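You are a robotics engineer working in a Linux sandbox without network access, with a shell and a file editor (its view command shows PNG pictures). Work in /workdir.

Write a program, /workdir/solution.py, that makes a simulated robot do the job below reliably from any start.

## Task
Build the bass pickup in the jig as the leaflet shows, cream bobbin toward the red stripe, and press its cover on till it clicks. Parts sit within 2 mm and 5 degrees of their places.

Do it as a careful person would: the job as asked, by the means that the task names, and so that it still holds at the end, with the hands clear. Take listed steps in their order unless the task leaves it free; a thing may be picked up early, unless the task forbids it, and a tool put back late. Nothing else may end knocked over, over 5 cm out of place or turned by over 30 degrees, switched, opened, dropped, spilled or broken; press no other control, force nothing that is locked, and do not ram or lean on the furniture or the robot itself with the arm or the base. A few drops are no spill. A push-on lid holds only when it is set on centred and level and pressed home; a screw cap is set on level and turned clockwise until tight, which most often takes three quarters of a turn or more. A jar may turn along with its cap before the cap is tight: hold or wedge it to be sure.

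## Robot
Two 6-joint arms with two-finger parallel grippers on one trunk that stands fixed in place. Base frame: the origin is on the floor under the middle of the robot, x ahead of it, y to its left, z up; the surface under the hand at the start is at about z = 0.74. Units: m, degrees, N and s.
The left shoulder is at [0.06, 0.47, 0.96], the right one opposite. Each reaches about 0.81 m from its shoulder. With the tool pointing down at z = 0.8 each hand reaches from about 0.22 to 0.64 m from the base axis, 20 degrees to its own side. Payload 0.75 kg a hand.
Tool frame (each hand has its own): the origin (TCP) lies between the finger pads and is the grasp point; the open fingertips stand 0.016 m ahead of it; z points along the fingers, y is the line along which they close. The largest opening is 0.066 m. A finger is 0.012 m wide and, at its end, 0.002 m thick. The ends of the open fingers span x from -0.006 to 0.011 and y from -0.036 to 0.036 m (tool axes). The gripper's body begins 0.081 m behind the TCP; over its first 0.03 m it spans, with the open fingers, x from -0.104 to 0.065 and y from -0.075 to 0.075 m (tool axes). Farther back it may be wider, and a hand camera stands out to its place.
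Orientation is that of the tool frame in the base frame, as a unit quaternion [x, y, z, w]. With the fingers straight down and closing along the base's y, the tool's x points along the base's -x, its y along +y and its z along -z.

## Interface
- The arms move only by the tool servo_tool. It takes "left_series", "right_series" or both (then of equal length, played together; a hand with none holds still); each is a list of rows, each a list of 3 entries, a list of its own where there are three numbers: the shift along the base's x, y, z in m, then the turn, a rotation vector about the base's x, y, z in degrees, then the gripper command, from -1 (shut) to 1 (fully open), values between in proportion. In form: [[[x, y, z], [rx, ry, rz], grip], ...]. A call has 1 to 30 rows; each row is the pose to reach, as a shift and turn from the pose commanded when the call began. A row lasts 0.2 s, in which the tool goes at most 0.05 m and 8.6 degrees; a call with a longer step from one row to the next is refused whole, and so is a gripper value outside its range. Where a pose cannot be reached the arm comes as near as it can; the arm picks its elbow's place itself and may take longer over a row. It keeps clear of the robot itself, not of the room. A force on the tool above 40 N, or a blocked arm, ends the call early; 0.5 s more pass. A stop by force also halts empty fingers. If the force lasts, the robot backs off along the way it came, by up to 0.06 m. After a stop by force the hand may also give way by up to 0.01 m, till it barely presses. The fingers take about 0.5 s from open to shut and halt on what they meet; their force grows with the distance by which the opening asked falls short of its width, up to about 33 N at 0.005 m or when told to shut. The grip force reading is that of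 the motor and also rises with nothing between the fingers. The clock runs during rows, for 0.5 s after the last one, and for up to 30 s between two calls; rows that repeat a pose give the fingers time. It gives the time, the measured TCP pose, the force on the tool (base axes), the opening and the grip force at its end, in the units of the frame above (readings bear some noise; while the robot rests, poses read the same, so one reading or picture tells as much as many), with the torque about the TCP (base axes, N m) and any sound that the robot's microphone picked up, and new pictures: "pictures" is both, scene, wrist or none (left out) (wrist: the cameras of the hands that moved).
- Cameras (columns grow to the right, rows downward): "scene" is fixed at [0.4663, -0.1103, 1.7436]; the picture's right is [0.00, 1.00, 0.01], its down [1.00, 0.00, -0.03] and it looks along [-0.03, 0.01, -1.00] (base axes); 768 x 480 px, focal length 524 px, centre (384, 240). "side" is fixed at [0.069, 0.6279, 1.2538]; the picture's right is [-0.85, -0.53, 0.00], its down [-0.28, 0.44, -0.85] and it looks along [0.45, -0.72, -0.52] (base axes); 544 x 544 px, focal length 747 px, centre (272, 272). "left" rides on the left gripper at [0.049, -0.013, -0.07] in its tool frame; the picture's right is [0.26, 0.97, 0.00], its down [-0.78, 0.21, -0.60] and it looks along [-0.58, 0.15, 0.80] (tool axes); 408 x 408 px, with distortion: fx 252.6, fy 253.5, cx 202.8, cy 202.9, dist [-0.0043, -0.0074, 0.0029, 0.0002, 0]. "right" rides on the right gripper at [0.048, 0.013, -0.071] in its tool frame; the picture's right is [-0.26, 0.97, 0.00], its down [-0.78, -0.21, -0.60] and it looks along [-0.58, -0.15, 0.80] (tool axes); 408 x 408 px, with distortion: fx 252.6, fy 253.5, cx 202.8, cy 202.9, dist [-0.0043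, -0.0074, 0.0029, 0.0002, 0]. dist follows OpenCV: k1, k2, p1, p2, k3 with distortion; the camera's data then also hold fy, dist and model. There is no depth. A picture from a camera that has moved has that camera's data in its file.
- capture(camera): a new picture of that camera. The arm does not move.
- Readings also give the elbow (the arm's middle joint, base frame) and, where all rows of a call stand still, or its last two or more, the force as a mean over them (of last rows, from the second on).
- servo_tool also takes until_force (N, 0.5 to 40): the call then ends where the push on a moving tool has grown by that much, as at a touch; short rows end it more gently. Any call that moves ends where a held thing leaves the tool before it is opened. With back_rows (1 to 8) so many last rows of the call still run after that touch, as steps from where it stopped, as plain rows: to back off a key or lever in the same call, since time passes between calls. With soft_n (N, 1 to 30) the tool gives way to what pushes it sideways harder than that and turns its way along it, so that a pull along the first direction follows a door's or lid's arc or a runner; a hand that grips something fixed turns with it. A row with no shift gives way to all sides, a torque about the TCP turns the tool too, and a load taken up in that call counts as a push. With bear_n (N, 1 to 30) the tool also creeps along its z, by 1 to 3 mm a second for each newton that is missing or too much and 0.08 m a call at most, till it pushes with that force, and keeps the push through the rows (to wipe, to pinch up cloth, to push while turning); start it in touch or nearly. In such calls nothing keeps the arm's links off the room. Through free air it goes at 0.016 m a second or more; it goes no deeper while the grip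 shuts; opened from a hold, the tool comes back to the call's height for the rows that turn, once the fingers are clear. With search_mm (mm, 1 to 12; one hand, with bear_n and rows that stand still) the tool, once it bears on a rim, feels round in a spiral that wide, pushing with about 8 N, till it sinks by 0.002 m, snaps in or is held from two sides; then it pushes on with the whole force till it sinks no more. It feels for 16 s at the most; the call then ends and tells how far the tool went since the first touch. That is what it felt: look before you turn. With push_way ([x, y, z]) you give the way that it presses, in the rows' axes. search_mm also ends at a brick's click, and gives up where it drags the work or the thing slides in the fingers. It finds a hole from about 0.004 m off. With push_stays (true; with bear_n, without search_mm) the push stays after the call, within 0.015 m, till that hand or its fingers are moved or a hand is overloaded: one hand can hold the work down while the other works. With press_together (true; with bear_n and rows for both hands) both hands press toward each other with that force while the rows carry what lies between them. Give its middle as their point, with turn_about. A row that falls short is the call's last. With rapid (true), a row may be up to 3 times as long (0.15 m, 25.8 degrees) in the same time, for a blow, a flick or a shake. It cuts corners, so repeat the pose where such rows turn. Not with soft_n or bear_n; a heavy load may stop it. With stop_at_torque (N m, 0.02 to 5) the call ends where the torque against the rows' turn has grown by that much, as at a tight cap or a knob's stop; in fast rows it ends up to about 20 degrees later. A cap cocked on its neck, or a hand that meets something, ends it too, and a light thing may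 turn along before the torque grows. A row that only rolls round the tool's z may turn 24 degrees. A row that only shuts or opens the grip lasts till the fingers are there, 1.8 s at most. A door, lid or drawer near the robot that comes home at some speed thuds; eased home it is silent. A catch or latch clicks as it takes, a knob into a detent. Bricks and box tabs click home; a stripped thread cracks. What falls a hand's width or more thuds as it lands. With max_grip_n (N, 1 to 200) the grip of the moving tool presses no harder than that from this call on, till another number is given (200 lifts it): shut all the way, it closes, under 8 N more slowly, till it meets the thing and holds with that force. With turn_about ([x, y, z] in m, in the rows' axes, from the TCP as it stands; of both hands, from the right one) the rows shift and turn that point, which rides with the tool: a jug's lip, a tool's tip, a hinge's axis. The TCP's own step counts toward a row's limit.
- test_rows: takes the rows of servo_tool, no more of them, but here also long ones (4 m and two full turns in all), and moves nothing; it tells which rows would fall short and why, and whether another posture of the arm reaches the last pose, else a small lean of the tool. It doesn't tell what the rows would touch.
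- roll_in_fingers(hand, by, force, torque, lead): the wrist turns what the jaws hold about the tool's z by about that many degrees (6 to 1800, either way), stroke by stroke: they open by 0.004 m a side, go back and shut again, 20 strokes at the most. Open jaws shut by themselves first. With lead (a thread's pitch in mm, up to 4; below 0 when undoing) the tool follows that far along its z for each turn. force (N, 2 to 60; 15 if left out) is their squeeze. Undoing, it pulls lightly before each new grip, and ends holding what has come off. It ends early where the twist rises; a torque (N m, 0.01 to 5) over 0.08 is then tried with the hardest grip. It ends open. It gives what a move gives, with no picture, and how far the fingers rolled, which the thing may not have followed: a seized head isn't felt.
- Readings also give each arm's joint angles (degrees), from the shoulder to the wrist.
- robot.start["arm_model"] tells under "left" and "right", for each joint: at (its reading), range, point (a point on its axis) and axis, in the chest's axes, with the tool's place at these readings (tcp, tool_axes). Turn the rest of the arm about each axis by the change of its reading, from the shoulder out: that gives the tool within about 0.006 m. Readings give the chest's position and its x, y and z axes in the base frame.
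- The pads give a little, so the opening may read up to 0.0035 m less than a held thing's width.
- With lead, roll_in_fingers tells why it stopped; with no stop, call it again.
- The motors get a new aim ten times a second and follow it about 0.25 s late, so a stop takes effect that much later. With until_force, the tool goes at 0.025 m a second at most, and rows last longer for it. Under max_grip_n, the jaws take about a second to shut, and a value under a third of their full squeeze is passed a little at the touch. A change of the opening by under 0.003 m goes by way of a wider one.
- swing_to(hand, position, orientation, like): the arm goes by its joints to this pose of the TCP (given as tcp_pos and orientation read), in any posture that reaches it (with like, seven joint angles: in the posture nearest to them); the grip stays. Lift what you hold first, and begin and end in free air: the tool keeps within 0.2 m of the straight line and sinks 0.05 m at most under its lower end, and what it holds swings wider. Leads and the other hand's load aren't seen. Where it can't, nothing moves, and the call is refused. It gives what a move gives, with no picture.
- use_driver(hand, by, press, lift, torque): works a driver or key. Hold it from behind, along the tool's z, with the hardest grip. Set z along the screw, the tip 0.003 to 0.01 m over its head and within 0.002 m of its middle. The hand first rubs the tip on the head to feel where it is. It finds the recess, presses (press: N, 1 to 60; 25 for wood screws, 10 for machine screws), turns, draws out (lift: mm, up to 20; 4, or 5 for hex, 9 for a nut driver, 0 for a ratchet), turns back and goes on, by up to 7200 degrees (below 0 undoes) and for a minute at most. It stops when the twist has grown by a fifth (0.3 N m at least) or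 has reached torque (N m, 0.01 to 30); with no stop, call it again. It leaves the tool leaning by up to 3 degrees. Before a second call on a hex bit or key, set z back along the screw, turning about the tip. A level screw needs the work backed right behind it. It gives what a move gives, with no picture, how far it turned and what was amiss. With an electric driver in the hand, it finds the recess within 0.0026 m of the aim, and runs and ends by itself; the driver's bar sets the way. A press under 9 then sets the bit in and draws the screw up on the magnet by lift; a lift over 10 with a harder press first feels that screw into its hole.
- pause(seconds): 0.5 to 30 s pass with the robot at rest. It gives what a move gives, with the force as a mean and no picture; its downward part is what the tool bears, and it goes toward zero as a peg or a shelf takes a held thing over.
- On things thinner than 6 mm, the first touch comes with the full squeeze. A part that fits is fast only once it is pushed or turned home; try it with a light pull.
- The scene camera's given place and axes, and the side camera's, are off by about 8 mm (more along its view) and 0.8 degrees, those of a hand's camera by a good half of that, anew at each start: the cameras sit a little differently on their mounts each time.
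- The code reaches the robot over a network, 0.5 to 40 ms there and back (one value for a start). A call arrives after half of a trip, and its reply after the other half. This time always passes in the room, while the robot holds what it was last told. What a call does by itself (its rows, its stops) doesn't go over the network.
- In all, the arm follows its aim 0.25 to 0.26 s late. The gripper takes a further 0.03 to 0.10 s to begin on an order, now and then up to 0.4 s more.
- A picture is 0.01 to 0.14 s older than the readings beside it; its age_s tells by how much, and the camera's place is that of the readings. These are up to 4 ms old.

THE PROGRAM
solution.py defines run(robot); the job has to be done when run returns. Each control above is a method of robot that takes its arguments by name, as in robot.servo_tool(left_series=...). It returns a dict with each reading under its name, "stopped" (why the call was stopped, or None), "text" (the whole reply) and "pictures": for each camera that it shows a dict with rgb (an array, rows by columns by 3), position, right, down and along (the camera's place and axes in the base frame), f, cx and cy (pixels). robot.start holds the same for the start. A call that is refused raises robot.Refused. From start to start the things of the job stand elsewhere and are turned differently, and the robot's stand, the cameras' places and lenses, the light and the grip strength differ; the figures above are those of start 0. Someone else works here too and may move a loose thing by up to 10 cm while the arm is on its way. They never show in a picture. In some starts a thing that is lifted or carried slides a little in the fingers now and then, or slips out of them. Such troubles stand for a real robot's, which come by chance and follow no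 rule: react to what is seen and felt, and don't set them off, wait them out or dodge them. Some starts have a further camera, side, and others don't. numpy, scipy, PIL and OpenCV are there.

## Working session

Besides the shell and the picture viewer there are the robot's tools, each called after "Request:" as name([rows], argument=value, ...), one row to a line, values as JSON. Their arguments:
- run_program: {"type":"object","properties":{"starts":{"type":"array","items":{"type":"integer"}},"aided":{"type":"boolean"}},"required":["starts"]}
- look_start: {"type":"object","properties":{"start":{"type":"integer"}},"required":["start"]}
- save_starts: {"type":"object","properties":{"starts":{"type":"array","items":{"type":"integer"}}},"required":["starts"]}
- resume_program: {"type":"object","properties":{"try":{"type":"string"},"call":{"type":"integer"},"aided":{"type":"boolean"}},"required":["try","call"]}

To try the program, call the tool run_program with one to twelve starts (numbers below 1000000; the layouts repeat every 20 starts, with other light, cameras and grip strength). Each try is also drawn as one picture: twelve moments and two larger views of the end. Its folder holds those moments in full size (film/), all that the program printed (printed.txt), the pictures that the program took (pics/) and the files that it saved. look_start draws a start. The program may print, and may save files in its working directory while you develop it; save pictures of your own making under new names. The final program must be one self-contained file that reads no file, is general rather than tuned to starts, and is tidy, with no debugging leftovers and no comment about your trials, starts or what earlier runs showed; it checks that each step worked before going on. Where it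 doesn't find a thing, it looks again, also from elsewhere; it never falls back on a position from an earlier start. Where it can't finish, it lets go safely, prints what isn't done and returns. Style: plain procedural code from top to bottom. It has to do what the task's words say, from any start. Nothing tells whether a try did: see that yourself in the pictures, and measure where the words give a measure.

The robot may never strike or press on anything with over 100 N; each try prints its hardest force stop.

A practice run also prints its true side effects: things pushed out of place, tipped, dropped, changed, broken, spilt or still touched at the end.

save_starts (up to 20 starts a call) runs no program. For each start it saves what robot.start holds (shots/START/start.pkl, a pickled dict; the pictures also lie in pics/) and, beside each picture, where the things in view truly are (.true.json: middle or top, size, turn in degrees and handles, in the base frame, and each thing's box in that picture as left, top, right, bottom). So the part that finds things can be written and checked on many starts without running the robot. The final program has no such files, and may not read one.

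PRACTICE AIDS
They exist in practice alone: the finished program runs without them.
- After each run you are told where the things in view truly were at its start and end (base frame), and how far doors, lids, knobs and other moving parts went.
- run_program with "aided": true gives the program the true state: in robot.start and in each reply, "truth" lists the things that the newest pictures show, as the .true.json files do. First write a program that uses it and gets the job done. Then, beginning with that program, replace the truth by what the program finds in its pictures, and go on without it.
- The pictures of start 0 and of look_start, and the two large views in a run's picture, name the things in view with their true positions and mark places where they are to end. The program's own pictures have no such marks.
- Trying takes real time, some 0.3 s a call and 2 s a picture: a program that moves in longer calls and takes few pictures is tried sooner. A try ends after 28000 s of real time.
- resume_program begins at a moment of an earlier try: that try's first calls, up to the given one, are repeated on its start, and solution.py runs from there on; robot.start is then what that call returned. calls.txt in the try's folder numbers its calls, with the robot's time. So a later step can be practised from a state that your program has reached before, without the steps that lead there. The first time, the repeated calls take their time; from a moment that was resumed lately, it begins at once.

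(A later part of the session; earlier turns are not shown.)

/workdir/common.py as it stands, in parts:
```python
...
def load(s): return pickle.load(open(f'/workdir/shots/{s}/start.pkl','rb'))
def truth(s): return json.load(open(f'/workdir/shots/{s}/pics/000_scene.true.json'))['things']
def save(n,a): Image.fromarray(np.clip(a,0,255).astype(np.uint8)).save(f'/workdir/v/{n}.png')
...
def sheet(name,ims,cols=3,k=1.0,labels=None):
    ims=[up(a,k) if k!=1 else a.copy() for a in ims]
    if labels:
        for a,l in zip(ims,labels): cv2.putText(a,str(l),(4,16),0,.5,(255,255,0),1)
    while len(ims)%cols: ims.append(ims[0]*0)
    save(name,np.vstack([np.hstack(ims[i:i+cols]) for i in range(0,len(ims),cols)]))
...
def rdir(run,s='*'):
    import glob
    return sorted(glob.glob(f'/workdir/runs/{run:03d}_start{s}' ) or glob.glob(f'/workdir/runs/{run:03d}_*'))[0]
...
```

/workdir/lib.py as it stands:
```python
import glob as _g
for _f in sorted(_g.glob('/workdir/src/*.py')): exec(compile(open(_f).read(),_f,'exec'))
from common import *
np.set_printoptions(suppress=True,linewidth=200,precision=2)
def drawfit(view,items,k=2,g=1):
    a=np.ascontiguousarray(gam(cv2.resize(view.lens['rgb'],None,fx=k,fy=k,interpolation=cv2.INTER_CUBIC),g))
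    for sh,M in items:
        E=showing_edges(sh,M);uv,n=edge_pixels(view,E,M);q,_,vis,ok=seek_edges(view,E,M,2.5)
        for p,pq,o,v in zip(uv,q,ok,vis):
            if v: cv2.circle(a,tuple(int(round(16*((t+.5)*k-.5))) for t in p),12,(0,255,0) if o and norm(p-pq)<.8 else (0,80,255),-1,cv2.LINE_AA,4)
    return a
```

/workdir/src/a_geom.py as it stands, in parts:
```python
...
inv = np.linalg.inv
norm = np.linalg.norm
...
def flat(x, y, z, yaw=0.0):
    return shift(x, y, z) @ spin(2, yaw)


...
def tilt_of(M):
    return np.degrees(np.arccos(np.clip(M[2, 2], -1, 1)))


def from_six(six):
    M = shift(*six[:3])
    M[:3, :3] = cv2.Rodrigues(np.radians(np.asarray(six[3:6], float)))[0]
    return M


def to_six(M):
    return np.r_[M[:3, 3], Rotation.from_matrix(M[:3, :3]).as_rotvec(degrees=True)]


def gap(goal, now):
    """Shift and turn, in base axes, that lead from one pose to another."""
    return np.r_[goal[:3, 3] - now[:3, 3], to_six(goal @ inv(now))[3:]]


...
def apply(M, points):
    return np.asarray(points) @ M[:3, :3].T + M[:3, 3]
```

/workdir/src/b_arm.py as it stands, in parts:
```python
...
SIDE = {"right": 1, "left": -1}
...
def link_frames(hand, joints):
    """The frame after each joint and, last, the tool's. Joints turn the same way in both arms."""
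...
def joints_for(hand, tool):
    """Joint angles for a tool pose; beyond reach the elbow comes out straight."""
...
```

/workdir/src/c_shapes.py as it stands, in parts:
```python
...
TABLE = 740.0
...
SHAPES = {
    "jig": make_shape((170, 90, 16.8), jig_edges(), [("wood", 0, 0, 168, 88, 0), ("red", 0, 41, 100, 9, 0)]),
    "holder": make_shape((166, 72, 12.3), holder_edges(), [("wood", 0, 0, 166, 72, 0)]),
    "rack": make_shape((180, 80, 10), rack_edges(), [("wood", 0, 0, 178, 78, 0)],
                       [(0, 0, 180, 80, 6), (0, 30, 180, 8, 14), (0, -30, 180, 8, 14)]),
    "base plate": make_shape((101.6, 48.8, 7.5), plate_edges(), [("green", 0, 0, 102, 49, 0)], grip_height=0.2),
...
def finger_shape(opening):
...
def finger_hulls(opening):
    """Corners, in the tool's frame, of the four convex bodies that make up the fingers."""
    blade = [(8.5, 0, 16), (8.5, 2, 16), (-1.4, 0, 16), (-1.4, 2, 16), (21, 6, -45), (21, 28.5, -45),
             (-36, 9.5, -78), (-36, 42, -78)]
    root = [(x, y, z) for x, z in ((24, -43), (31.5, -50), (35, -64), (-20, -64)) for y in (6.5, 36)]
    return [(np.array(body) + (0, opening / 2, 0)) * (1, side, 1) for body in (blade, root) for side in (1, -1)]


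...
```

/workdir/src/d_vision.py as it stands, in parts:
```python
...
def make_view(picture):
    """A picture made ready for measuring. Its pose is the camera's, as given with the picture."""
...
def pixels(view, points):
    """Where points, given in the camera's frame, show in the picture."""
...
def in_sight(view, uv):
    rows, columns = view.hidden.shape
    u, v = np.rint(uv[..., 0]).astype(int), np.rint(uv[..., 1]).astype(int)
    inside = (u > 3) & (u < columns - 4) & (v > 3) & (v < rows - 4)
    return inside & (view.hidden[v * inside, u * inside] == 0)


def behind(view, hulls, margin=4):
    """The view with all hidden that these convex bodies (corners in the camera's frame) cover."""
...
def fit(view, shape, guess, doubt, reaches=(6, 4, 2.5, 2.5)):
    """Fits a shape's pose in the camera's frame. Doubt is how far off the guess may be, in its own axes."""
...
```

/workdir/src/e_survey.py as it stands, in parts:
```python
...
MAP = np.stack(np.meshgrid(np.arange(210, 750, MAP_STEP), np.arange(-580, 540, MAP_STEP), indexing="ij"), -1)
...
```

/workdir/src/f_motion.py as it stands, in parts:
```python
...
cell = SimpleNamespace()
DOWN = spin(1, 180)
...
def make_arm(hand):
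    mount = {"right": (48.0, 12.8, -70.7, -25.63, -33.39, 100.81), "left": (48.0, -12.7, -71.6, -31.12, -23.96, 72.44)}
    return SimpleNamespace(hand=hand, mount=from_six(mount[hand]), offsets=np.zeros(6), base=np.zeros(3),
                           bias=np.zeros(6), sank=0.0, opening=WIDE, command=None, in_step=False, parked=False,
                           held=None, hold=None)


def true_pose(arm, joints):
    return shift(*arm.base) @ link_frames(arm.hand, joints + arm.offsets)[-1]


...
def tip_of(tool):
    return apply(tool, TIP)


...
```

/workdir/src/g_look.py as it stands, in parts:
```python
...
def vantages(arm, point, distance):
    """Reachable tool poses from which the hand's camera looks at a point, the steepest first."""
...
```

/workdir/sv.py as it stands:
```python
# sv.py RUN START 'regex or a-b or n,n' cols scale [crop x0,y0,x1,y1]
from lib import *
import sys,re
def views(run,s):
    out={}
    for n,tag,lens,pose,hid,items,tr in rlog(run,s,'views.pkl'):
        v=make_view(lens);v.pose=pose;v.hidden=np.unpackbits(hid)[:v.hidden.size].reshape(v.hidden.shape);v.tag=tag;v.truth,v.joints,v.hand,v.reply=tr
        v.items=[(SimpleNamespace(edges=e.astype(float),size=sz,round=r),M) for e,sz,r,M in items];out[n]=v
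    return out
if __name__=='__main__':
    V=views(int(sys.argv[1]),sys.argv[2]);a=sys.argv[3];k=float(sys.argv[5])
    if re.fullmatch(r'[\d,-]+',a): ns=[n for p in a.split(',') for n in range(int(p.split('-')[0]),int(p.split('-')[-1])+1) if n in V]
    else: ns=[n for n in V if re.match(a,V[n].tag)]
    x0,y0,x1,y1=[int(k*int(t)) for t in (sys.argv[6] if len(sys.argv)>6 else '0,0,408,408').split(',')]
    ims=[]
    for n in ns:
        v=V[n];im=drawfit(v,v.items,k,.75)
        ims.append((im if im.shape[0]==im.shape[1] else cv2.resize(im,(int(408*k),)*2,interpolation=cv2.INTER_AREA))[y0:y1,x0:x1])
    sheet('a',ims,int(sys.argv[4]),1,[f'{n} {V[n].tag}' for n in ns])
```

Request:
run_program(starts=[7,1,3,9,16], aided=true)

```text
start 7: the program ran to its end; ended at 63 s after 27 calls; force stops 0; side effects: none; picture: runs/014_start7/film.png
truly, at the start (base frame, m): pickup base plate middle [0.394, -0.363, 0.762], turned -80.0 degrees; ferrite bar middle [0.455, -0.352, 0.757], turned -80.0 degrees; spacer strip middle [0.49, -0.346, 0.757], turned -80.0 degrees; spacer strip middle [0.52, -0.341, 0.757], turned -80.0 degrees; cream bobbin middle [0.644, 0.172, 0.746], turned 56.0 degrees; gold pole piece middle [0.435, -0.047, 0.752], turned -76.0 degrees; gold pole piece middle [0.392, 0.184, 0.752], turned 57.0 degrees; gold pole piece middle [0.536, 0.129, 0.752], turned -138.0 degrees; gold pole piece middle [0.558, -0.268, 0.752], turned -23.0 degrees; gold pole piece middle [0.525, 0.033, 0.752], turned 128.0 degrees; black bobbin middle [0.429, -0.222, 0.746], turned 89.0 degrees; silver pole piece middle [0.348, 0.158, 0.752], turned -19.0 degrees; silver pole piece middle [0.559, -0.031, 0.752], turned -33.0 degrees; silver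 pole piece middle [0.436, -0.1, 0.752], turned 66.0 degrees; silver pole piece middle [0.384, -0.113, 0.752], turned -131.0 degrees; silver pole piece middle [0.483, -0.028, 0.752], turned -69.0 degrees
truly, at the end (base frame, m): pickup base plate middle [0.394, -0.363, 0.762], turned -80.0 degrees; ferrite bar middle [0.455, -0.352, 0.757], turned -80.0 degrees; spacer strip middle [0.49, -0.346, 0.757], turned -80.0 degrees; spacer strip middle [0.52, -0.341, 0.757], turned -80.0 degrees; cream bobbin middle [0.644, 0.172, 0.746], turned 56.0 degrees; gold pole piece middle [0.435, -0.047, 0.752], turned -76.0 degrees; gold pole piece middle [0.392, 0.184, 0.752], turned 57.0 degrees; gold pole piece middle [0.536, 0.129, 0.752], turned -138.0 degrees; gold pole piece middle [0.558, -0.268, 0.752], turned -23.0 degrees; gold pole piece middle [0.525, 0.033, 0.752], turned 128.0 degrees; black bobbin middle [0.429, -0.222, 0.746], turned 89.0 degrees; silver pole piece middle [0.348, 0.158, 0.752], turned -19.0 degrees; silver pole piece middle [0.559, -0.031, 0.752], turned -33.0 degrees; silver pole piece middle [0.436, -0.1, 0.752], turned 66.0 degrees; silver pole piece middle [0.384, -0.113, 0.752], turned -131.0 degrees; silver pole piece middle [0.483, -0.028, 0.752], turned -69.0 degrees

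start 1: the program ran to its end; ended at 76 s after 33 calls; force stops 0; side effects: none; picture: runs/014_start1/film.png
truly, at the start (base frame, m): pickup base plate middle [0.343, -0.271, 0.762], turned -75.0 degrees; ferrite bar middle [0.403, -0.256, 0.757], turned -75.0 degrees; spacer strip middle [0.437, -0.247, 0.757], turned -75.0 degrees; spacer strip middle [0.467, -0.239, 0.757], turned -75.0 degrees; cream bobbin middle [0.433, 0.313, 0.746], turned 32.0 degrees; gold pole piece middle [0.288, 0.022, 0.752], turned 17.0 degrees; gold pole piece middle [0.552, 0.017, 0.752], turned -53.0 degrees; gold pole piece middle [0.289, -0.041, 0.752], turned 151.0 degrees; gold pole piece middle [0.347, -0.058, 0.752], turned 89.0 degrees; gold pole piece middle [0.396, -0.085, 0.752], turned -179.0 degrees; black bobbin middle [0.486, 0.148, 0.746], turned -68.0 degrees; silver pole piece middle [0.377, -0.001, 0.752], turned -157.0 degrees; silver pole piece middle [0.538, 0.202, 0.752], turned 103.0 degrees; silver pole piece middle [0.464, 0.225, 0.752], turned 180.0 degrees; silver pole piece middle [0.401, 0.028, 0.752], turned -89.0 degrees; silver pole piece middle [0.375, -0.035, 0.752], turned -56.0 degrees
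truly, at the end (base frame, m): pickup base plate middle [0.343, -0.271, 0.762], turned -75.0 degrees; ferrite bar middle [0.403, -0.256, 0.757], turned -75.0 degrees; spacer strip middle [0.437, -0.247, 0.757], turned -75.0 degrees; spacer strip middle [0.467, -0.239, 0.757], turned -75.0 degrees; cream bobbin middle [0.433, 0.313, 0.746], turned 32.0 degrees; gold pole piece middle [0.288, 0.022, 0.752], turned 17.0 degrees; gold pole piece middle [0.552, 0.017, 0.752], turned -53.0 degrees; gold pole piece middle [0.289, -0.041, 0.752], turned 151.0 degrees; gold pole piece middle [0.347, -0.058, 0.752], turned 89.0 degrees; gold pole piece middle [0.396, -0.085, 0.752], turned -179.0 degrees; black bobbin middle [0.486, 0.148, 0.746], turned -68.0 degrees; silver pole piece middle [0.377, -0.001, 0.752], turned -157.0 degrees; silver pole piece middle [0.538, 0.202, 0.752], turned 103.0 degrees; silver pole piece middle [0.464, 0.225, 0.752], turned 180.0 degrees; silver pole piece middle [0.401, 0.028, 0.752], turned -89.0 degrees; silver pole piece middle [0.375, -0.035, 0.752], turned -56.0 degrees

start 3: the program ran to its end; ended at 75 s after 31 calls; force stops 0; side effects: none; picture: runs/014_start3/film.png
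truly, at the start (base frame, m): pickup base plate middle [0.395, -0.305, 0.762], turned -81.0 degrees; ferrite bar middle [0.456, -0.295, 0.757], turned -81.0 degrees; spacer strip middle [0.491, -0.29, 0.757], turned -81.0 degrees; spacer strip middle [0.522, -0.285, 0.757], turned -81.0 degrees; cream bobbin middle [0.471, 0.057, 0.746], turned -16.0 degrees; gold pole piece middle [0.568, 0.022, 0.752], turned -80.0 degrees; gold pole piece middle [0.29, -0.12, 0.752], turned -165.0 degrees; gold pole piece middle [0.446, 0.183, 0.752], turned 165.0 degrees; gold pole piece middle [0.305, -0.04, 0.752], turned -30.0 degrees; gold pole piece middle [0.439, 0.105, 0.752], turned -60.0 degrees; black bobbin middle [0.549, 0.211, 0.746], turned 44.0 degrees; silver pole piece middle [0.564, 0.116, 0.752], turned -106.0 degrees; silver pole piece middle [0.296, 0.152, 0.752], turned -92.0 degrees; silver pole piece middle [0.45, 0.21, 0.752], turned 36.0 degrees; silver pole piece middle [0.282, 0.049, 0.752], turned -101.0 degrees; silver pole piece middle [0.369, -0.041, 0.752], turned 35.0 degrees
truly, at the end (base frame, m): pickup base plate middle [0.395, -0.305, 0.762], turned -81.0 degrees; ferrite bar middle [0.456, -0.295, 0.757], turned -81.0 degrees; spacer strip middle [0.491, -0.29, 0.757], turned -81.0 degrees; spacer strip middle [0.522, -0.285, 0.757], turned -81.0 degrees; cream bobbin middle [0.471, 0.057, 0.746], turned -16.0 degrees; gold pole piece middle [0.568, 0.022, 0.752], turned -80.0 degrees; gold pole piece middle [0.29, -0.12, 0.752], turned -165.0 degrees; gold pole piece middle [0.446, 0.183, 0.752], turned 165.0 degrees; gold pole piece middle [0.305, -0.04, 0.752], turned -30.0 degrees; gold pole piece middle [0.439, 0.105, 0.752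], turned -60.0 degrees; black bobbin middle [0.549, 0.211, 0.746], turned 44.0 degrees; silver pole piece middle [0.564, 0.116, 0.752], turned -106.0 degrees; silver pole piece middle [0.296, 0.152, 0.752], turned -92.0 degrees; silver pole piece middle [0.45, 0.21, 0.752], turned 36.0 degrees; silver pole piece middle [0.282, 0.049, 0.752], turned -101.0 degrees; silver pole piece middle [0.369, -0.041, 0.752], turned 35.0 degrees

start 9: the program ran to its end; ended at 5 s after 5 calls; force stops 0; side effects: none; picture: runs/014_start9/film.png
truly, at the start (base frame, m): pickup base plate middle [0.305, -0.197, 0.759], turned 60.0 degrees; ferrite bar middle [0.387, -0.186, 0.757], turned -118.0 degrees; spacer strip middle [0.418, -0.202, 0.757], turned -118.0 degrees; spacer strip middle [0.445, -0.217, 0.757], turned -118.0 degrees; cream bobbin middle [0.534, 0.427, 0.746], turned -90.0 degrees; gold pole piece middle [0.301, 0.047, 0.752], turned 28.0 degrees; gold pole piece middle [0.658, 0.296, 0.752], turned -130.0 degrees; gold pole piece middle [0.289, 0.275, 0.752], turned -82.0 degrees; gold pole piece middle [0.304, 0.239, 0.752], turned -155.0 degrees; gold pole piece middle [0.468, 0.274, 0.752], turned 42.0 degrees; black bobbin middle [0.507, 0.163, 0.746], turned -15.0 degrees; silver pole piece middle [0.301, 0.166, 0.752], turned 46.0 degrees; silver pole piece middle [0.463, 0.221, 0.752], turned -136.0 degrees; silver pole piece middle [0.382, 0.027, 0.752], turned -48.0 degrees; silver pole piece middle [0.354, 0.085, 0.752], turned -30.0 degrees; silver pole piece middle [0.346, 0.057, 0.752], turned 44.0 degrees
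truly, at the end (base frame, m): pickup base plate middle [0.305, -0.197, 0.759], turned 60.0 degrees; ferrite bar middle [0.387, -0.186, 0.757], turned -118.0 degrees; spacer strip middle [0.418, -0.202, 0.757], turned -118.0 degrees; spacer strip middle [0.445, -0.217, 0.757], turned -118.0 degrees; cream bobbin middle [0.534, 0.427, 0.746], turned -90.0 degrees; gold pole piece middle [0.301, 0.047, 0.752], turned 28.0 degrees; gold pole piece middle [0.658, 0.296, 0.752], turned -130.0 degrees; gold pole piece middle [0.289, 0.275, 0.752], turned -82.0 degrees; gold pole piece middle [0.304, 0.239, 0.752], turned -155.0 degrees; gold pole piece middle [0.468, 0.274, 0.752], turned 42.0 degrees; black bobbin middle [0.507, 0.163, 0.746], turned -15.0 degrees; silver pole piece middle [0.301, 0.166, 0.752], turned 46.0 degrees; silver pole piece middle [0.463, 0.221, 0.752], turned -136.0 degrees; silver pole piece middle [0.382, 0.027, 0.752], turned -48.0 degrees; silver pole piece middle [0.354, 0.085, 0.752], turned -30.0 degrees; silver pole piece middle [0.346, 0.057, 0.752], turned 44.0 degrees
ll last):
  File "solution.py", line 1167, in run
    try: _run(robot)
         ~~~~^^^^^^^
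  File "solution.py", line 1118, in run
    prepare()
    ~~~~~~~^^
  File "solution.py", line 1105, in prepare
    calibrate(scene)
    ~~~~~~~~~^^^^^^^
  File "solution.py", line 806, in calibrate
    for mark in [near[0]] * 4 + [near[-1]] * 2:
                 ~~~~^^^
IndexError: list index out of range

start 16: the program ran to its end; ended at 65 s after 28 calls; force stops 0; side effects: none; picture: runs/014_start16/film.png
truly, at the start (base frame, m): pickup base plate middle [0.421, -0.436, 0.748], turned -173.0 degrees; ferrite bar middle [0.455, -0.34, 0.757], turned -93.0 degrees; spacer strip middle [0.49, -0.342, 0.757], turned -93.0 degrees; spacer strip middle [0.521, -0.343, 0.757], turned -93.0 degrees; cream bobbin middle [0.57, 0.092, 0.746], turned -176.0 degrees; gold pole piece middle [0.604, -0.119, 0.752], turned -152.0 degrees; gold pole piece middle [0.407, -0.176, 0.752], turned 90.0 degrees; gold pole piece middle [0.59, 0.152, 0.752], turned -99.0 degrees; gold pole piece middle [0.339, 0.192, 0.752], turned -142.0 degrees; gold pole piece middle [0.468, -0.253, 0.752], turned -161.0 degrees; black bobbin middle [0.399, -0.109, 0.746], turned 138.0 degrees; silver pole piece middle [0.416, -0.262, 0.752], turned 89.0 degrees; silver pole piece middle [0.477, 0.163, 0.752], turned -59.0 degrees; silver pole piece middle [0.343, 0.163, 0.752], turned -83.0 degrees; silver pole piece middle [0.434, -0.198, 0.752], turned -75.0 degrees; silver pole piece middle [0.609, -0.243, 0.752], turned 124.0 degrees
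truly, at the end (base frame, m): pickup base plate middle [0.421, -0.436, 0.748], turned -173.0 degrees; ferrite bar middle [0.455, -0.34, 0.757], turned -93.0 degrees; spacer strip middle [0.49, -0.342, 0.757], turned -93.0 degrees; spacer strip middle [0.521, -0.343, 0.757], turned -93.0 degrees; cream bobbin middle [0.57, 0.092, 0.746], turned -176.0 degrees; gold pole piece middle [0.604, -0.119, 0.752], turned -152.0 degrees; gold pole piece middle [0.407, -0.176, 0.752], turned 90.0 degrees; gold pole piece middle [0.59, 0.152, 0.752], turned -99.0 degrees; gold pole piece middle [0.339, 0.192, 0.752], turned -142.0 degrees; gold pole piece middle [0.468, -0.253, 0.752], turned -161.0 degrees; black bobbin middle [0.399, -0.109, 0.746], turned 138.0 degrees; silver pole piece middle [0.416, -0.262, 0.752], turned 89.0 degrees; silver pole piece middle [0.477, 0.163, 0.752], turned -59.0 degrees; silver pole piece middle [0.343, 0.163, 0.752], turned -83.0 degrees; silver pole piece middle [0.434, -0.198, 0.752], turned -75.0 degrees; silver pole piece middle [0.609, -0.243, 0.752], turned 124.0 degrees
```

```bash
cd /workdir && cat > t20.py <<'E'
from sv import *
def gather(run,s):
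    V=views(run,s);F=[];S=[]
    for n,v in V.items():
        if v.tag=='fingers':
            sh,M=v.items[0];v.hidden*=0
            m=fit(v,finger_shape(66),M,(50,50,50,20,20,20),(3,2.5,2));F.append((v.hand,m,v))
        if v.tag=='cal':
            sh,M=v.items[0];k='jig' if sh.size[0]==170 else 'holder'
            m=fit(v,SHAPES[k],M,(50,50,50,20,20,20),(3,2.5,2))
            if m.share>.65:S.append((v.hand,v.joints,k,m,v))
    return F,S
def root(w,fl): return np.linalg.cholesky(inv(inv(w)+np.diag(np.square(fl)))).T
def solve(run,s,F,S,pr=True,mountrot=0.6):
    st=pickle.load(open(sorted(_g.glob(rdir(run,s)+'/state*.pkl'))[0],'rb'))
    P0={t.kind:t.pose for t in st['things'] if t.kind in('jig','holder')}
    A={h:make_arm(h) for h in('left','right')};N={h:A[h].mount for h in A}
    doubt=np.r_[[1.5,1.5,1.5,3,3,3,1,1,1.5,5,5,7,mountrot,mountrot,mountrot]*2,[15,15,1]*2]
    def res(x,raw=False):
        for h,o in zip(A,x[:30].reshape(2,15)): A[h].offsets,A[h].base,A[h].mount=o[:6],o[6:9],N[h]@from_six(o[9:])
        P={k:P0[k]@flat(a,b,0,c) for k,(a,b,c) in zip(P0,x[30:].reshape(2,3))}
        r=[to_six(inv(true_pose(A[h],j)@A[h].mount@m.pose)@P[k]) for h,j,k,m,v in S]
        f=[to_six(inv(A[h].mount@m.pose)) for h,m,v in F]
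        if raw:return r,f
        return np.concatenate([x/doubt]+[root(e[3].weight,[.3]*3+[.08]*3)@a for e,a in zip(S,r)]+[root(e[1].weight,[.1]*3+[.05]*3)@a for e,a in zip(F,f)])
    x=least_squares(res,np.zeros(36),x_scale=doubt,loss='soft_l1',f_scale=2).x
    r,f=res(x,True)
    if pr:
        print(s,x[:15],x[15:30],sep='\n')
        for e,a in zip(S,r):print(e[0][0],e[2][0],e[1].round(),a,e[3].found,e[3].seen)
        for e,a in list(zip(F,f))[::3]:print(' f',e[0][0],a,e[1].found,np.sqrt(np.diag(inv(e[1].weight))),e[2].reply[e[0]+'_width'])
    return A,x
import glob as _g
if __name__=='__main__':
  for s in (7,1,3,16):
    solve(14,s,*gather(14,s))
E
python t20.py; head -3 runs/014_start9/log.txt | cut -c1-600
```

```text
7
[ 1.27 -0.04 -0.59 -3.01  0.38 -0.91 -0.03  0.61 -1.87 -1.13 -0.54 -4.16 -0.09  0.7   0.8 ]
[-2.37 -0.27  0.08  5.24  0.56  2.39  0.04 -0.61 -1.27 -2.89 -0.14 -7.65 -0.42  0.23  0.5 ]
l h [-49.  42.  65.  -1.  79.  -9.] [0.3  0.08 0.39 0.66 0.31 0.03] 173 173
l h [-34.  56.  47. -29.  89. -68.] [-0.16 -0.07 -0.15 -0.26  0.16  0.07] 178 178
l h [ -49.   48.   56.    0.   73. -146.] [-0.01  0.08 -0.02 -0.21  0.08  0.01] 184 194
l h [ -43.   23.  109.  -30.   19. -131.] [-0.02  0.06 -0.14  0.32  0.24 -0.17] 186 186
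r j [36. 51. 48. -0. 87. -4.] [-0.23 -0.24  0.97 -0.21 -0.17 -0.12] 154 154
r j [ 45.  55.  43. -25.  87. -78.] [-0.11  0.03 -0.03 -0.03 -0.02 -0.17] 169 169
r j [38. 58. 37. -1. 87. 74.] [-0.03 -0.27 -0.26 -0.45 -0.03  0.17] 148 153
r j [ 37.  59.  34.  -3.  83. 152.] [ 0.22  0.43 -1.26 -0.88  0.92  0.8 ] 139 180
r h [ 56.  39.  80.   3.  27. 165.] [-0.31 -0.27 -0.25  0.23 -0.11  0.19] 189 189
r h [ 47.  52.  54.  28.  57. 108.] [ 0.26  0.31  0.19  0.16  0.09 -0.11] 194 194
 f l [ 0.    0.   -0.01 -0.05 -0.07 -0.01] 96 [0.06 0.05 0.15 0.16 0.15 0.12] 0.066
 f l [ 0.01 -0.   -0.07  0.03 -0.01  0.02] 89 [0.06 0.06 0.16 0.17 0.15 0.12] 0.066
 f r [ 0.01 -0.03 -0.04 -0.15 -0.   -0.09] 97 [0.06 0.06 0.15 0.17 0.15 0.13] 0.066
 f r [-0.01  0.05  0.04  0.08 -0.01  0.09] 90 [0.06 0.06 0.16 0.17 0.18 0.14] 0.066
1
[-0.27  0.03  0.27  0.6  -2.62  0.63 -0.04  1.18 -0.22  2.28 -3.09  2.87 -0.49  0.4  -0.23]
[-1.2   1.16 -1.58  1.37  1.37 -3.23  0.04 -1.18  0.32  3.83 -1.37  3.73  0.04 -0.26 -0.37]
l h [-46.  20. 102.  -1.  63.  -6.] [ 2.31 -0.08  2.19  0.43  0.08  0.6 ] 167 183
l h [-46.  26.  93.  -6.  64. -83.] [-0.66 -0.07 -0.35 -0.24 -0.19 -0.19] 142 180
l h [ -39.   14.  113.  -12.   37. -151.] [ 0.23  0.27  0.02 -0.66 -0.48 -0.05] 172 194
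l h [ -33.    7.  130.  -59.   21. -100.] [-0.29 -0.28 -0.32 -0.26  0.05  0.02] 174 194
l j [ -48.   58.   36.   -4.   70. -169.] [ 0.13  0.88 -0.15 -0.28  0.31 -0.14] 166 166
l j [ -38.   61.   34.  -33.   72. -111.] [-0.17 -0.54  0.01 -0.82  0.04  0.22] 182 194
r j [32. 47. 63. 37. 62. 96.] [-2.07 -0.31  3.42 -0.61  0.1   0.1 ] 166 179
r j [ 44.  43.  64.   7.  54. 162.] [ 0.39 -0.28  0.65 -0.3   0.23  0.13] 163 176
r j [ 41.  31.  92.  25.  26. 143.] [ 0.48  0.29 -0.77  0.11  0.26  0.08] 170 170
r j [ 36.  36.  83.  36.  41. 114.] [-0.06 -0.31 -0.04 -0.27  0.09 -0.51] 186 186
r h [  65.   50.   56.   -4.   39. -171.] [-0.07  0.02 -0.17  0.09 -0.35 -0.33] 158 184
r h [  65.   50.   56.   -5.   39. -170.] [-0.1   0.24 -0.83  0.2  -0.33  0.14] 151 184
 f l [ 0.01 -0.01  0.   -0.11  0.01 -0.02] 94 [0.05 0.06 0.13 0.17 0.15 0.12] 0.0659
 f l [-0.    0.01 -0.02  0.06 -0.01  0.01] 84 [0.05 0.06 0.16 0.16 0.18 0.14] 0.0659
 f r [ 0.03  0.03 -0.04  0.07 -0.06  0.  ] 93 [0.06 0.05 0.14 0.16 0.15 0.11] 0.0659
 f r [ 0.04  0.04 -0.04 -0.07  0.12  0.  ] 95 [0.06 0.05 0.15 0.16 0.16 0.11] 0.0659
3
[-1.02  0.15  0.19  3.94 -0.19  0.05 -0.03 -0.94  0.06  4.68  2.74  4.75  0.2   0.17 -0.1 ]
[ 0.05  0.18 -0.32  0.06 -0.31 -2.46  0.04  0.94  0.02 -0.77  2.42 -2.68  0.26 -0.33  0.34]
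l h [-50.  32.  82.  -1.  71.  -9.] [0.98 0.21 1.01 0.9  0.06 0.28] 162 165
l h [-29.  30.  92. -42.  63. -70.] [-0.18 -0.49 -0.   -0.54 -0.08 -0.14] 184 186
l h [ -46.   32.   82.   -7.   62. -146.] [-0.01  0.19 -0.11 -0.51 -0.22 -0.08] 181 194
l h [-37.  60.  37. -26. 110. -41.] [-0.34 -0.15  0.49 -1.57  0.06  0.04] 160 163
l j [ -49.   57.   44.  -13.   46. -165.] [ 0.09 -0.02 -0.04 -0.4  -0.04 -0.05] 177 177
l j [ -44.   57.   45.  -29.   53. -134.] [-0.28 -0.11 -0.08 -0.2  -0.06  0.09] 180 180
r j [44. 51. 48.  1. 86.  4.] [-0.04  0.    0.55  0.13  0.02 -0.01] 160 162
r j [ 50.  54.  44. -19.  90. -67.] [ 0.05  0.21 -0.19  0.41  0.28 -0.08] 171 171
r j [44. 54. 41.  5. 85. 85.] [ 0.14 -0.6  -0.38 -0.42  0.31 -0.09] 152 152
r j [ 42.  56.  40.   1.  80. 164.] [-0.27  0.44 -0.88 -0.76  1.05  0.64] 156 184
r h [ 56.  45.  68.  22.  38. 144.] [-0.35 -0.05 -0.19 -0.04 -0.2  -0.05] 170 194
r h [ 52.  52.  53.  31.  54. 121.] [ 0.18  0.04  0.13  0.   -0.24 -0.02] 176 194
 f l [-0.01 -0.01  0.04 -0.12  0.   -0.04] 93 [0.05 0.05 0.13 0.15 0.15 0.1 ] 0.066
 f l [-0.04 -0.01  0.09 -0.06 -0.06 -0.05] 92 [0.05 0.05 0.13 0.15 0.16 0.1 ] 0.066
 f r [-0.02  0.02  0.17  0.27  0.07  0.1 ] 94 [0.06 0.06 0.15 0.16 0.16 0.11] 0.066
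 f r [ 0.04  0.02 -0.05  0.11  0.12  0.08] 89 [0.07 0.06 0.18 0.19 0.15 0.11] 0.066
16
[-0.68  0.48 -1.07  1.17 -0.55 -4.43 -0.04 -0.23 -1.08 -0.63 -5.11  6.32  0.28  0.46  0.12]
[-1.06 -0.42 -0.03  1.2   1.17 -5.37  0.05  0.23 -3.63 -1.21  1.56 -0.66  0.56 -0.48  0.38]
l h [-49.  39.  70.  -1.  76.  -9.] [0.15 0.17 0.04 0.37 0.03 0.06] 167 167
l h [-56.  48.  54.  17.  88.  66.] [-0.07  0.1   0.14  0.32  0.16  0.06] 194 194
l h [-32.  55.  45. -33.  92. -65.] [-0.15 -0.08 -0.15 -0.39 -0.07 -0.06] 186 186
l h [ -47.   47.   55.   -5.   77. -122.] [ 0.05 -0.14  0.15 -0.34 -0.03 -0.04] 186 194
r j [37. 50. 49. -0. 86. -3.] [-0.21  0.06  0.27  0.18 -0.11  0.03] 157 158
r j [ 44.  53.  45. -21.  86. -70.] [ 0.08  0.12 -0.11  0.27  0.1  -0.12] 171 171
r j [37. 56. 38.  4. 86. 82.] [-0.04 -0.27 -0.5  -0.21  0.32  0.01] 155 156
r j [ 22.  36.  84.  39.  47. 103.] [ 0.15  0.13 -0.76  0.07 -0.21  0.06] 186 186
r h [ 45.  52.  53.  32.  58. 116.] [-0.34 -0.21  0.16 -0.26 -0.39 -0.14] 164 194
r h [ 53.  59.  35.   9.  69. 155.] [ 0.3   0.11  0.45 -0.43  0.13  0.05] 167 194
 f l [ 0.01  0.01  0.01 -0.07  0.03 -0.01] 94 [0.05 0.05 0.12 0.15 0.14 0.11] 0.066
 f l [-0.   -0.02  0.02 -0.06  0.08 -0.06] 85 [0.05 0.06 0.13 0.15 0.15 0.12] 0.066
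 f r [ 0.02 -0.09 -0.03 -0.22 -0.01 -0.15] 94 [0.06 0.06 0.15 0.17 0.16 0.11] 0.066
 f r [ 0.02  0.02  0.    0.01 -0.05  0.06] 85 [0.05 0.07 0.17 0.17 0.19 0.14] 0.066
[5 t5] #1 survey 0/0 
[5 t5] survey spacer(436,-235,62):0.76 silver(476,-46,0):0.86 silver(306,34,0):0.83 silver(452,94,0):0.81 silver(452,270,0):0.77 silver(432,-64,0):0.76 gold p(452,0,0):0.89 gold p(492,-36,0):0.85 gold p(306,24,0):0.82 gold p(314,84,0):0.80 gold p(282,-264,0):0.79
[5 t5] Traceback (most recent call last):
```

```bash
cd /workdir && cat > t21.py <<'E'
from sv import *
for s in (1,3):
  for n,v in views(14,s).items():
    if v.tag=='cal': print(n,v.hand,gap(v.given,link_frames(v.hand,v.joints)[-1]@make_arm(v.hand).mount),v.lens.get('age_s'))
print({k:x for k,x in v.lens.items() if k!='rgb'})
E
python t21.py; rm -f v/a.png; ls runs/014_start9/pics; python - <<'E'
from lib import *
a=load(9)['pictures']['scene'];print(a['position'])
b=np.array(Image.open(sorted(_g.glob('runs/014_start9/pics/*scene.png'))[-1]).convert('RGB')) if 0 else None
import glob
b=np.array(Image.open(sorted(glob.glob('runs/014_start9/pics/*scene.png'))[-1]).convert('RGB'))
sheet('a',[a['rgb'],b],2)
for s in range(40): print(s,np.round(load(s)['pictures']['scene']['position'],2),end=' ')
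E
```

```text
3 left [-0.63  0.01 -0.02 -0.11  0.03  0.02] 0.096
5 left [-0.77 -0.23  0.07 -0.1  -0.11  0.1 ] 0.107
7 left [-0.22 -0.34  0.11  0.05  0.1   0.11] 0.115
9 left [-0.42 -0.1   0.16 -0.05 -0.03  0.07] 0.118
11 left [-0.53 -0.12  0.12 -0.04 -0.01  0.05] 0.118
13 left [-0.52 -0.22  0.29 -0.07  0.02  0.  ] 0.093
15 right [-0.39  0.11  0.06 -0.07 -0.04  0.08] 0.125
17 right [-0.4   0.14 -0.02 -0.14 -0.03  0.07] 0.118
19 right [-0.49  0.08  0.3  -0.08 -0.03 -0.02] 0.126
21 right [-0.43  0.22  0.18 -0.09 -0.16  0.09] 0.1
23 right [-0.56  0.18  0.44 -0.07 -0.11 -0.06] 0.117
25 right [-0.41 -0.09  0.19 -0.16 -0.02  0.1 ] 0.11
3 left [ 0.78  0.53  0.47 -0.01  0.15 -0.  ] 0.046
5 left [ 0.86 -0.41  0.46  0.    0.11 -0.05] 0.032
7 left [ 0.73  0.03  0.44 -0.03  0.13 -0.04] 0.027
9 left [ 0.31 -0.11  0.66 -0.1   0.08 -0.05] 0.027
11 left [ 0.89 -0.22  0.65  0.01  0.06 -0.02] 0.033
13 left [ 0.77 -0.58  0.73  0.1   0.17  0.03] 0.045
15 right [ 0.39  0.1   0.14 -0.07  0.14  0.09] 0.028
17 right [ 0.54 -0.12 -0.1  -0.09  0.24  0.03] 0.019
19 right [ 0.18 -0.12 -0.14 -0.02  0.05 -0.01] 0.047
21 right [ 0.67 -0.35  0.01 -0.05  0.11 -0.03] 0.043
23 right [ 0.51 -0.19  0.31 -0.    0.09  0.06] 0.016
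25 right [ 0.9  -0.17 -0.14 -0.06  0.16  0.15] 0.038
{'position': array([0.63, 0.11, 2.06]), 'right': array([-0.49,  0.87,  0.  ]), 'down': array([ 0.84,  0.47, -0.26]), 'along': array([-0.23, -0.13, -0.96]), 'f': 659.4, 'cx': 384.0, 'cy': 240.0, 'age_s': 0.024}
000_left.json
000_left.png
000_right.json
000_right.png
000_scene.json
000_scene.png
000_side.json
000_side.png
006_scene.json
006_scene.png
[ 0.19 -0.7   1.38]
0 [ 0.47 -0.11  1.74] 1 [ 0.19 -0.03  1.73] 2 [ 0.57 -0.07  1.8 ] 3 [0.63 0.11 2.06] 4 [0.16 0.02 1.73] 5 [ 0.17 -0.34  1.7 ] 6 [0.6  0.03 1.8 ] 7 [ 0.56 -0.21  1.75] 8 [0.55 0.04 1.69] 9 [ 0.19 -0.7   1.38] 10 [ 0.13 -0.17  1.73] 11 [ 0.49 -0.01  1.76] 12 [ 0.01 -0.04  1.79] 13 [ 0.58 -0.2   1.7 ] 14 [ 0.65 -0.07  1.79] 15 [0.17 0.34 1.7 ] 16 [ 0.23 -0.06  1.73] 17 [ 0.58 -0.01  1.7 ] 18 [0.14 0.27 1.73] 19 [0.56 0.16 2.1 ] 20 [ 0.44 -0.01  1.75] 21 [0.06 0.07 2.06] 22 [0.38 0.12 2.17] 23 [ 0.19 -0.26  1.72] 24 [ 0.09 -0.1   1.72] 25 [ 0.57 -0.31  2.07] 26 [ 0.02 -0.09  1.76] 27 [ 0.71 -0.22  1.71] 28 [ 0.21 -0.29  1.68] 29 [ 0.23 -0.65  1.47] 30 [ 0.11 -0.16  1.73] 31 [ 0.55 -0.05  1.75] 32 [-0.23  0.5   1.4 ] 33 [ 0.21 -0.2   1.72] 34 [ 0.49 -0.03  2.18] 35 [-0.03 -0.19  2.01] 36 [0.72 0.28 1.57] 37 [ 0.67 -0.14  1.68] 38 [ 0.64 -0.07  1.74] 39 [ 0.02 -0.13  1.72] 
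```

View /workdir/v/a.png

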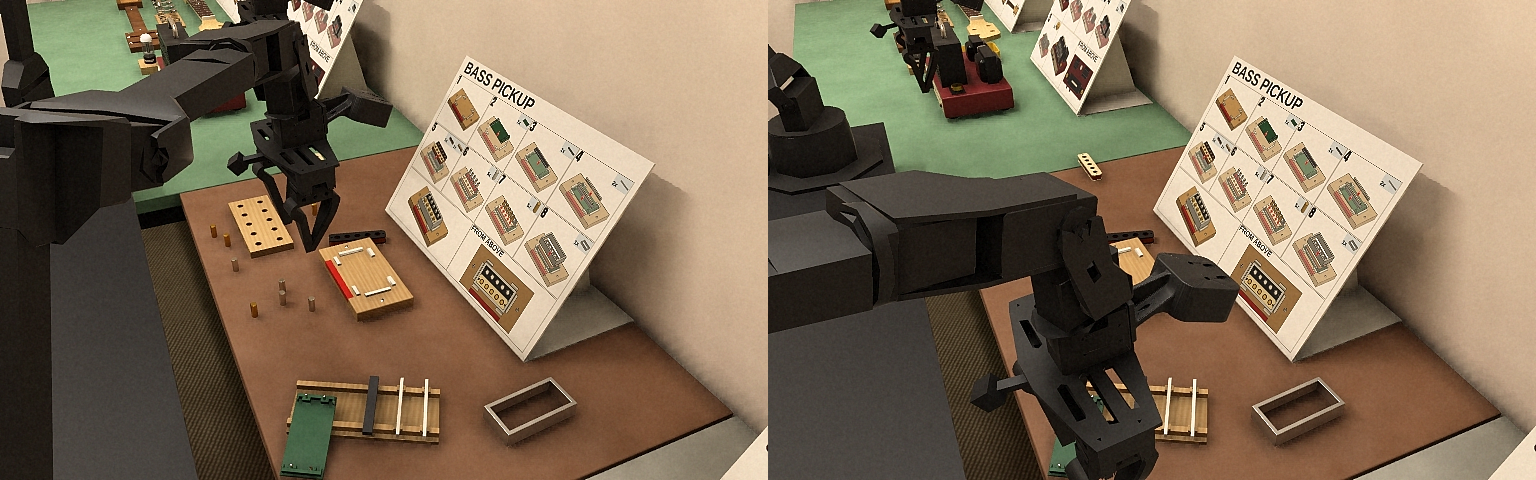

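```bash
cd /workdir && rm -f v/a.png; python sv.py 14 1 3,5,15,17 2 1.9
```

```text
(no output)
```

View /workdir/v/a.png

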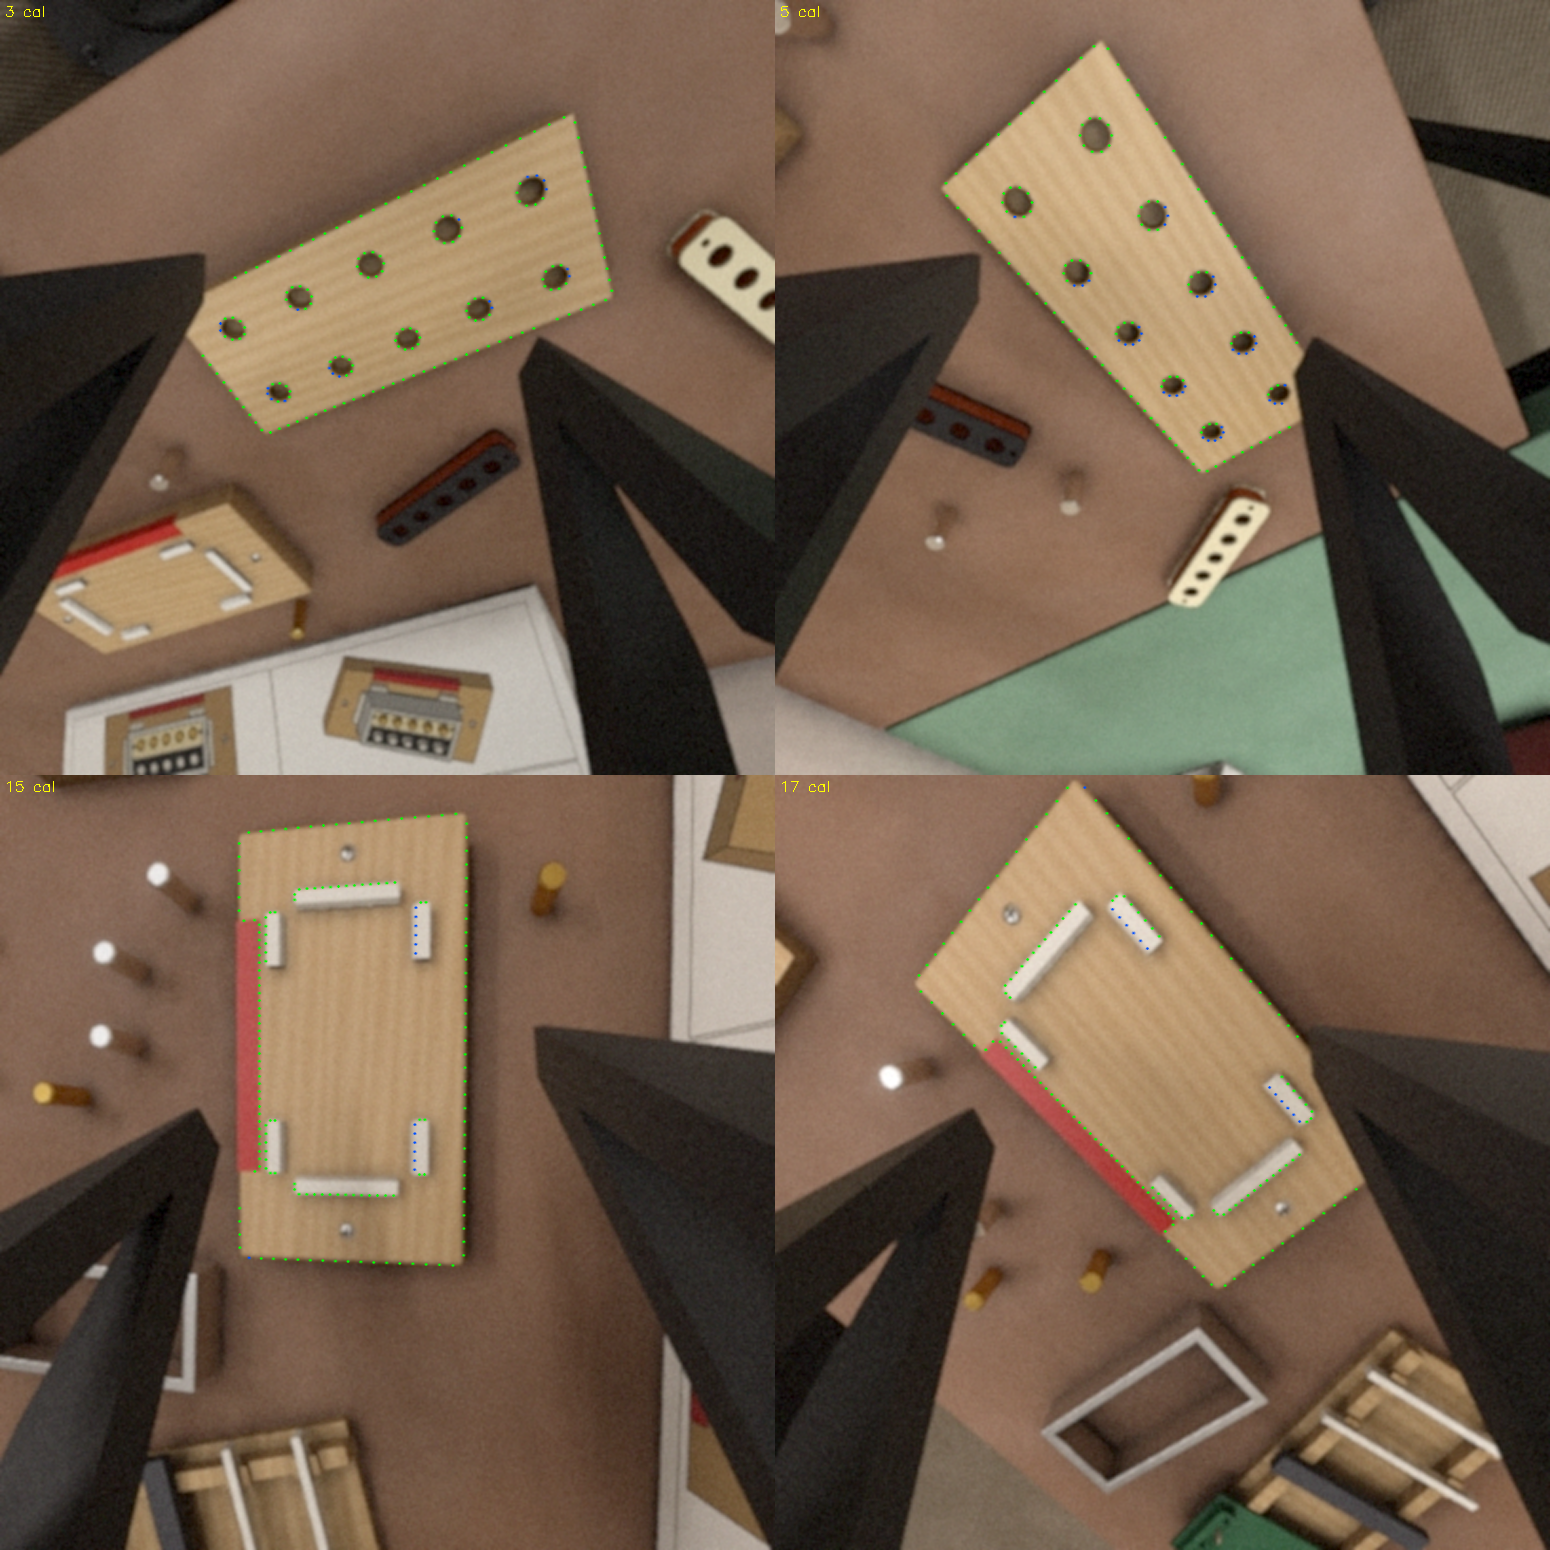

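```bash
cd /workdir && rm -f v/a.png; cat > t22.py <<'E'
from lib import *
vars(cell).update(arms={h:make_arm(h) for h in('left','right')},things=[],leaflet=(585,-1000,1000))
st=load(0);cnt=np.zeros(MAP.shape[:2])
for arm in cell.arms.values():
    for x,y in ((330,370),(520,380),(560,210),(520,60),(340,50),(370,210)):
        poses=vantages(arm,np.array([x,-y*SIDE[arm.hand],TABLE]),270)
        if not poses: print('none',x,y);continue
        t=min(poses,key=lambda tool:tilt_of(tool@arm.mount@DOWN)+norm(joints_for(arm.hand,tool)[[3,5]])/8)
        v=make_view(st['pictures'][arm.hand]);v.pose=t@arm.mount
        v=behind(v,[apply(inv(arm.mount),h) for h in finger_hulls(66)])
        P=np.dstack([MAP,np.full(MAP.shape[:2],TABLE)]);d=v.pose[:3,3]-P
        cnt+=in_sight(v,pixels(v,apply(inv(v.pose),P)))&(norm(d[...,:2],axis=2)<0.9*d[...,2])
        print(arm.hand,x,y,joints_for(arm.hand,t).round(),tip_of(t).round(),v.pose[:3,3].round(),tilt_of(v.pose@DOWN).round())
a=cv2.applyColorMap((cnt*40).clip(0,255).astype(np.uint8),cv2.COLORMAP_JET)[...,::-1].copy()
for s in range(20):
    for t in truth(s):
        if 'middle' in t and any(k in t['name'] for k in('pole','bobbin','plate','strip','ferrite')):
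            x,y=t['middle'][:2];cv2.circle(a,(int((y*1000+580)/2),int((x*1000-210)/2)),1,(255,255,255),-1)
save('a',a)
E
python t22.py
```

```text
left 330 370 [-22.  24.  90.  -1. 101.  -2.] [358. 341. 912.] [ 366.  325. 1009.] 9.0
left 520 380 [-24.  54.  36.  22. 118.  41.] [523. 340. 912.] [ 519.  322. 1009.] 9.0
left 560 210 [-44.  48.  47.  34.  94.  75.] [527. 188. 912.] [ 509.  182. 1009.] 9.0
left 520 60 [ -27.   49.   45.  -34.   77. -101.] [543.  92. 912.] [ 558.  104. 1009.] 9.0
left 340 50 [-41.  55.  33. -32. 107. -66.] [380.  46. 912.] [ 397.   39. 1009.] 9.0
left 370 210 [-42.  50.  44.  -1. 121.  -2.] [386. 174. 912.] [ 389.  155. 1009.] 9.0
right 330 370 [ 22.  24.  90.   1. 101.   2.] [ 358. -341.  913.] [ 366. -325. 1009.] 9.0
right 520 380 [ 25.  54.  36. -22. 118. -41.] [ 523. -340.  913.] [ 519. -322. 1009.] 9.0
right 560 210 [ 44.  48.  47. -34.  94. -75.] [ 527. -187.  913.] [ 509. -182. 1009.] 9.0
right 520 60 [ 27.  49.  45.  34.  77. 101.] [544. -93. 913.] [ 559. -104. 1009.] 9.0
right 340 50 [ 41.  56.  33.  32. 107.  66.] [380. -46. 913.] [ 397.  -38. 1009.] 9.0
right 370 210 [ 42.  50.  44.   1. 121.   2.] [ 387. -173.  913.] [ 388. -155. 1009.] 9.0
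```

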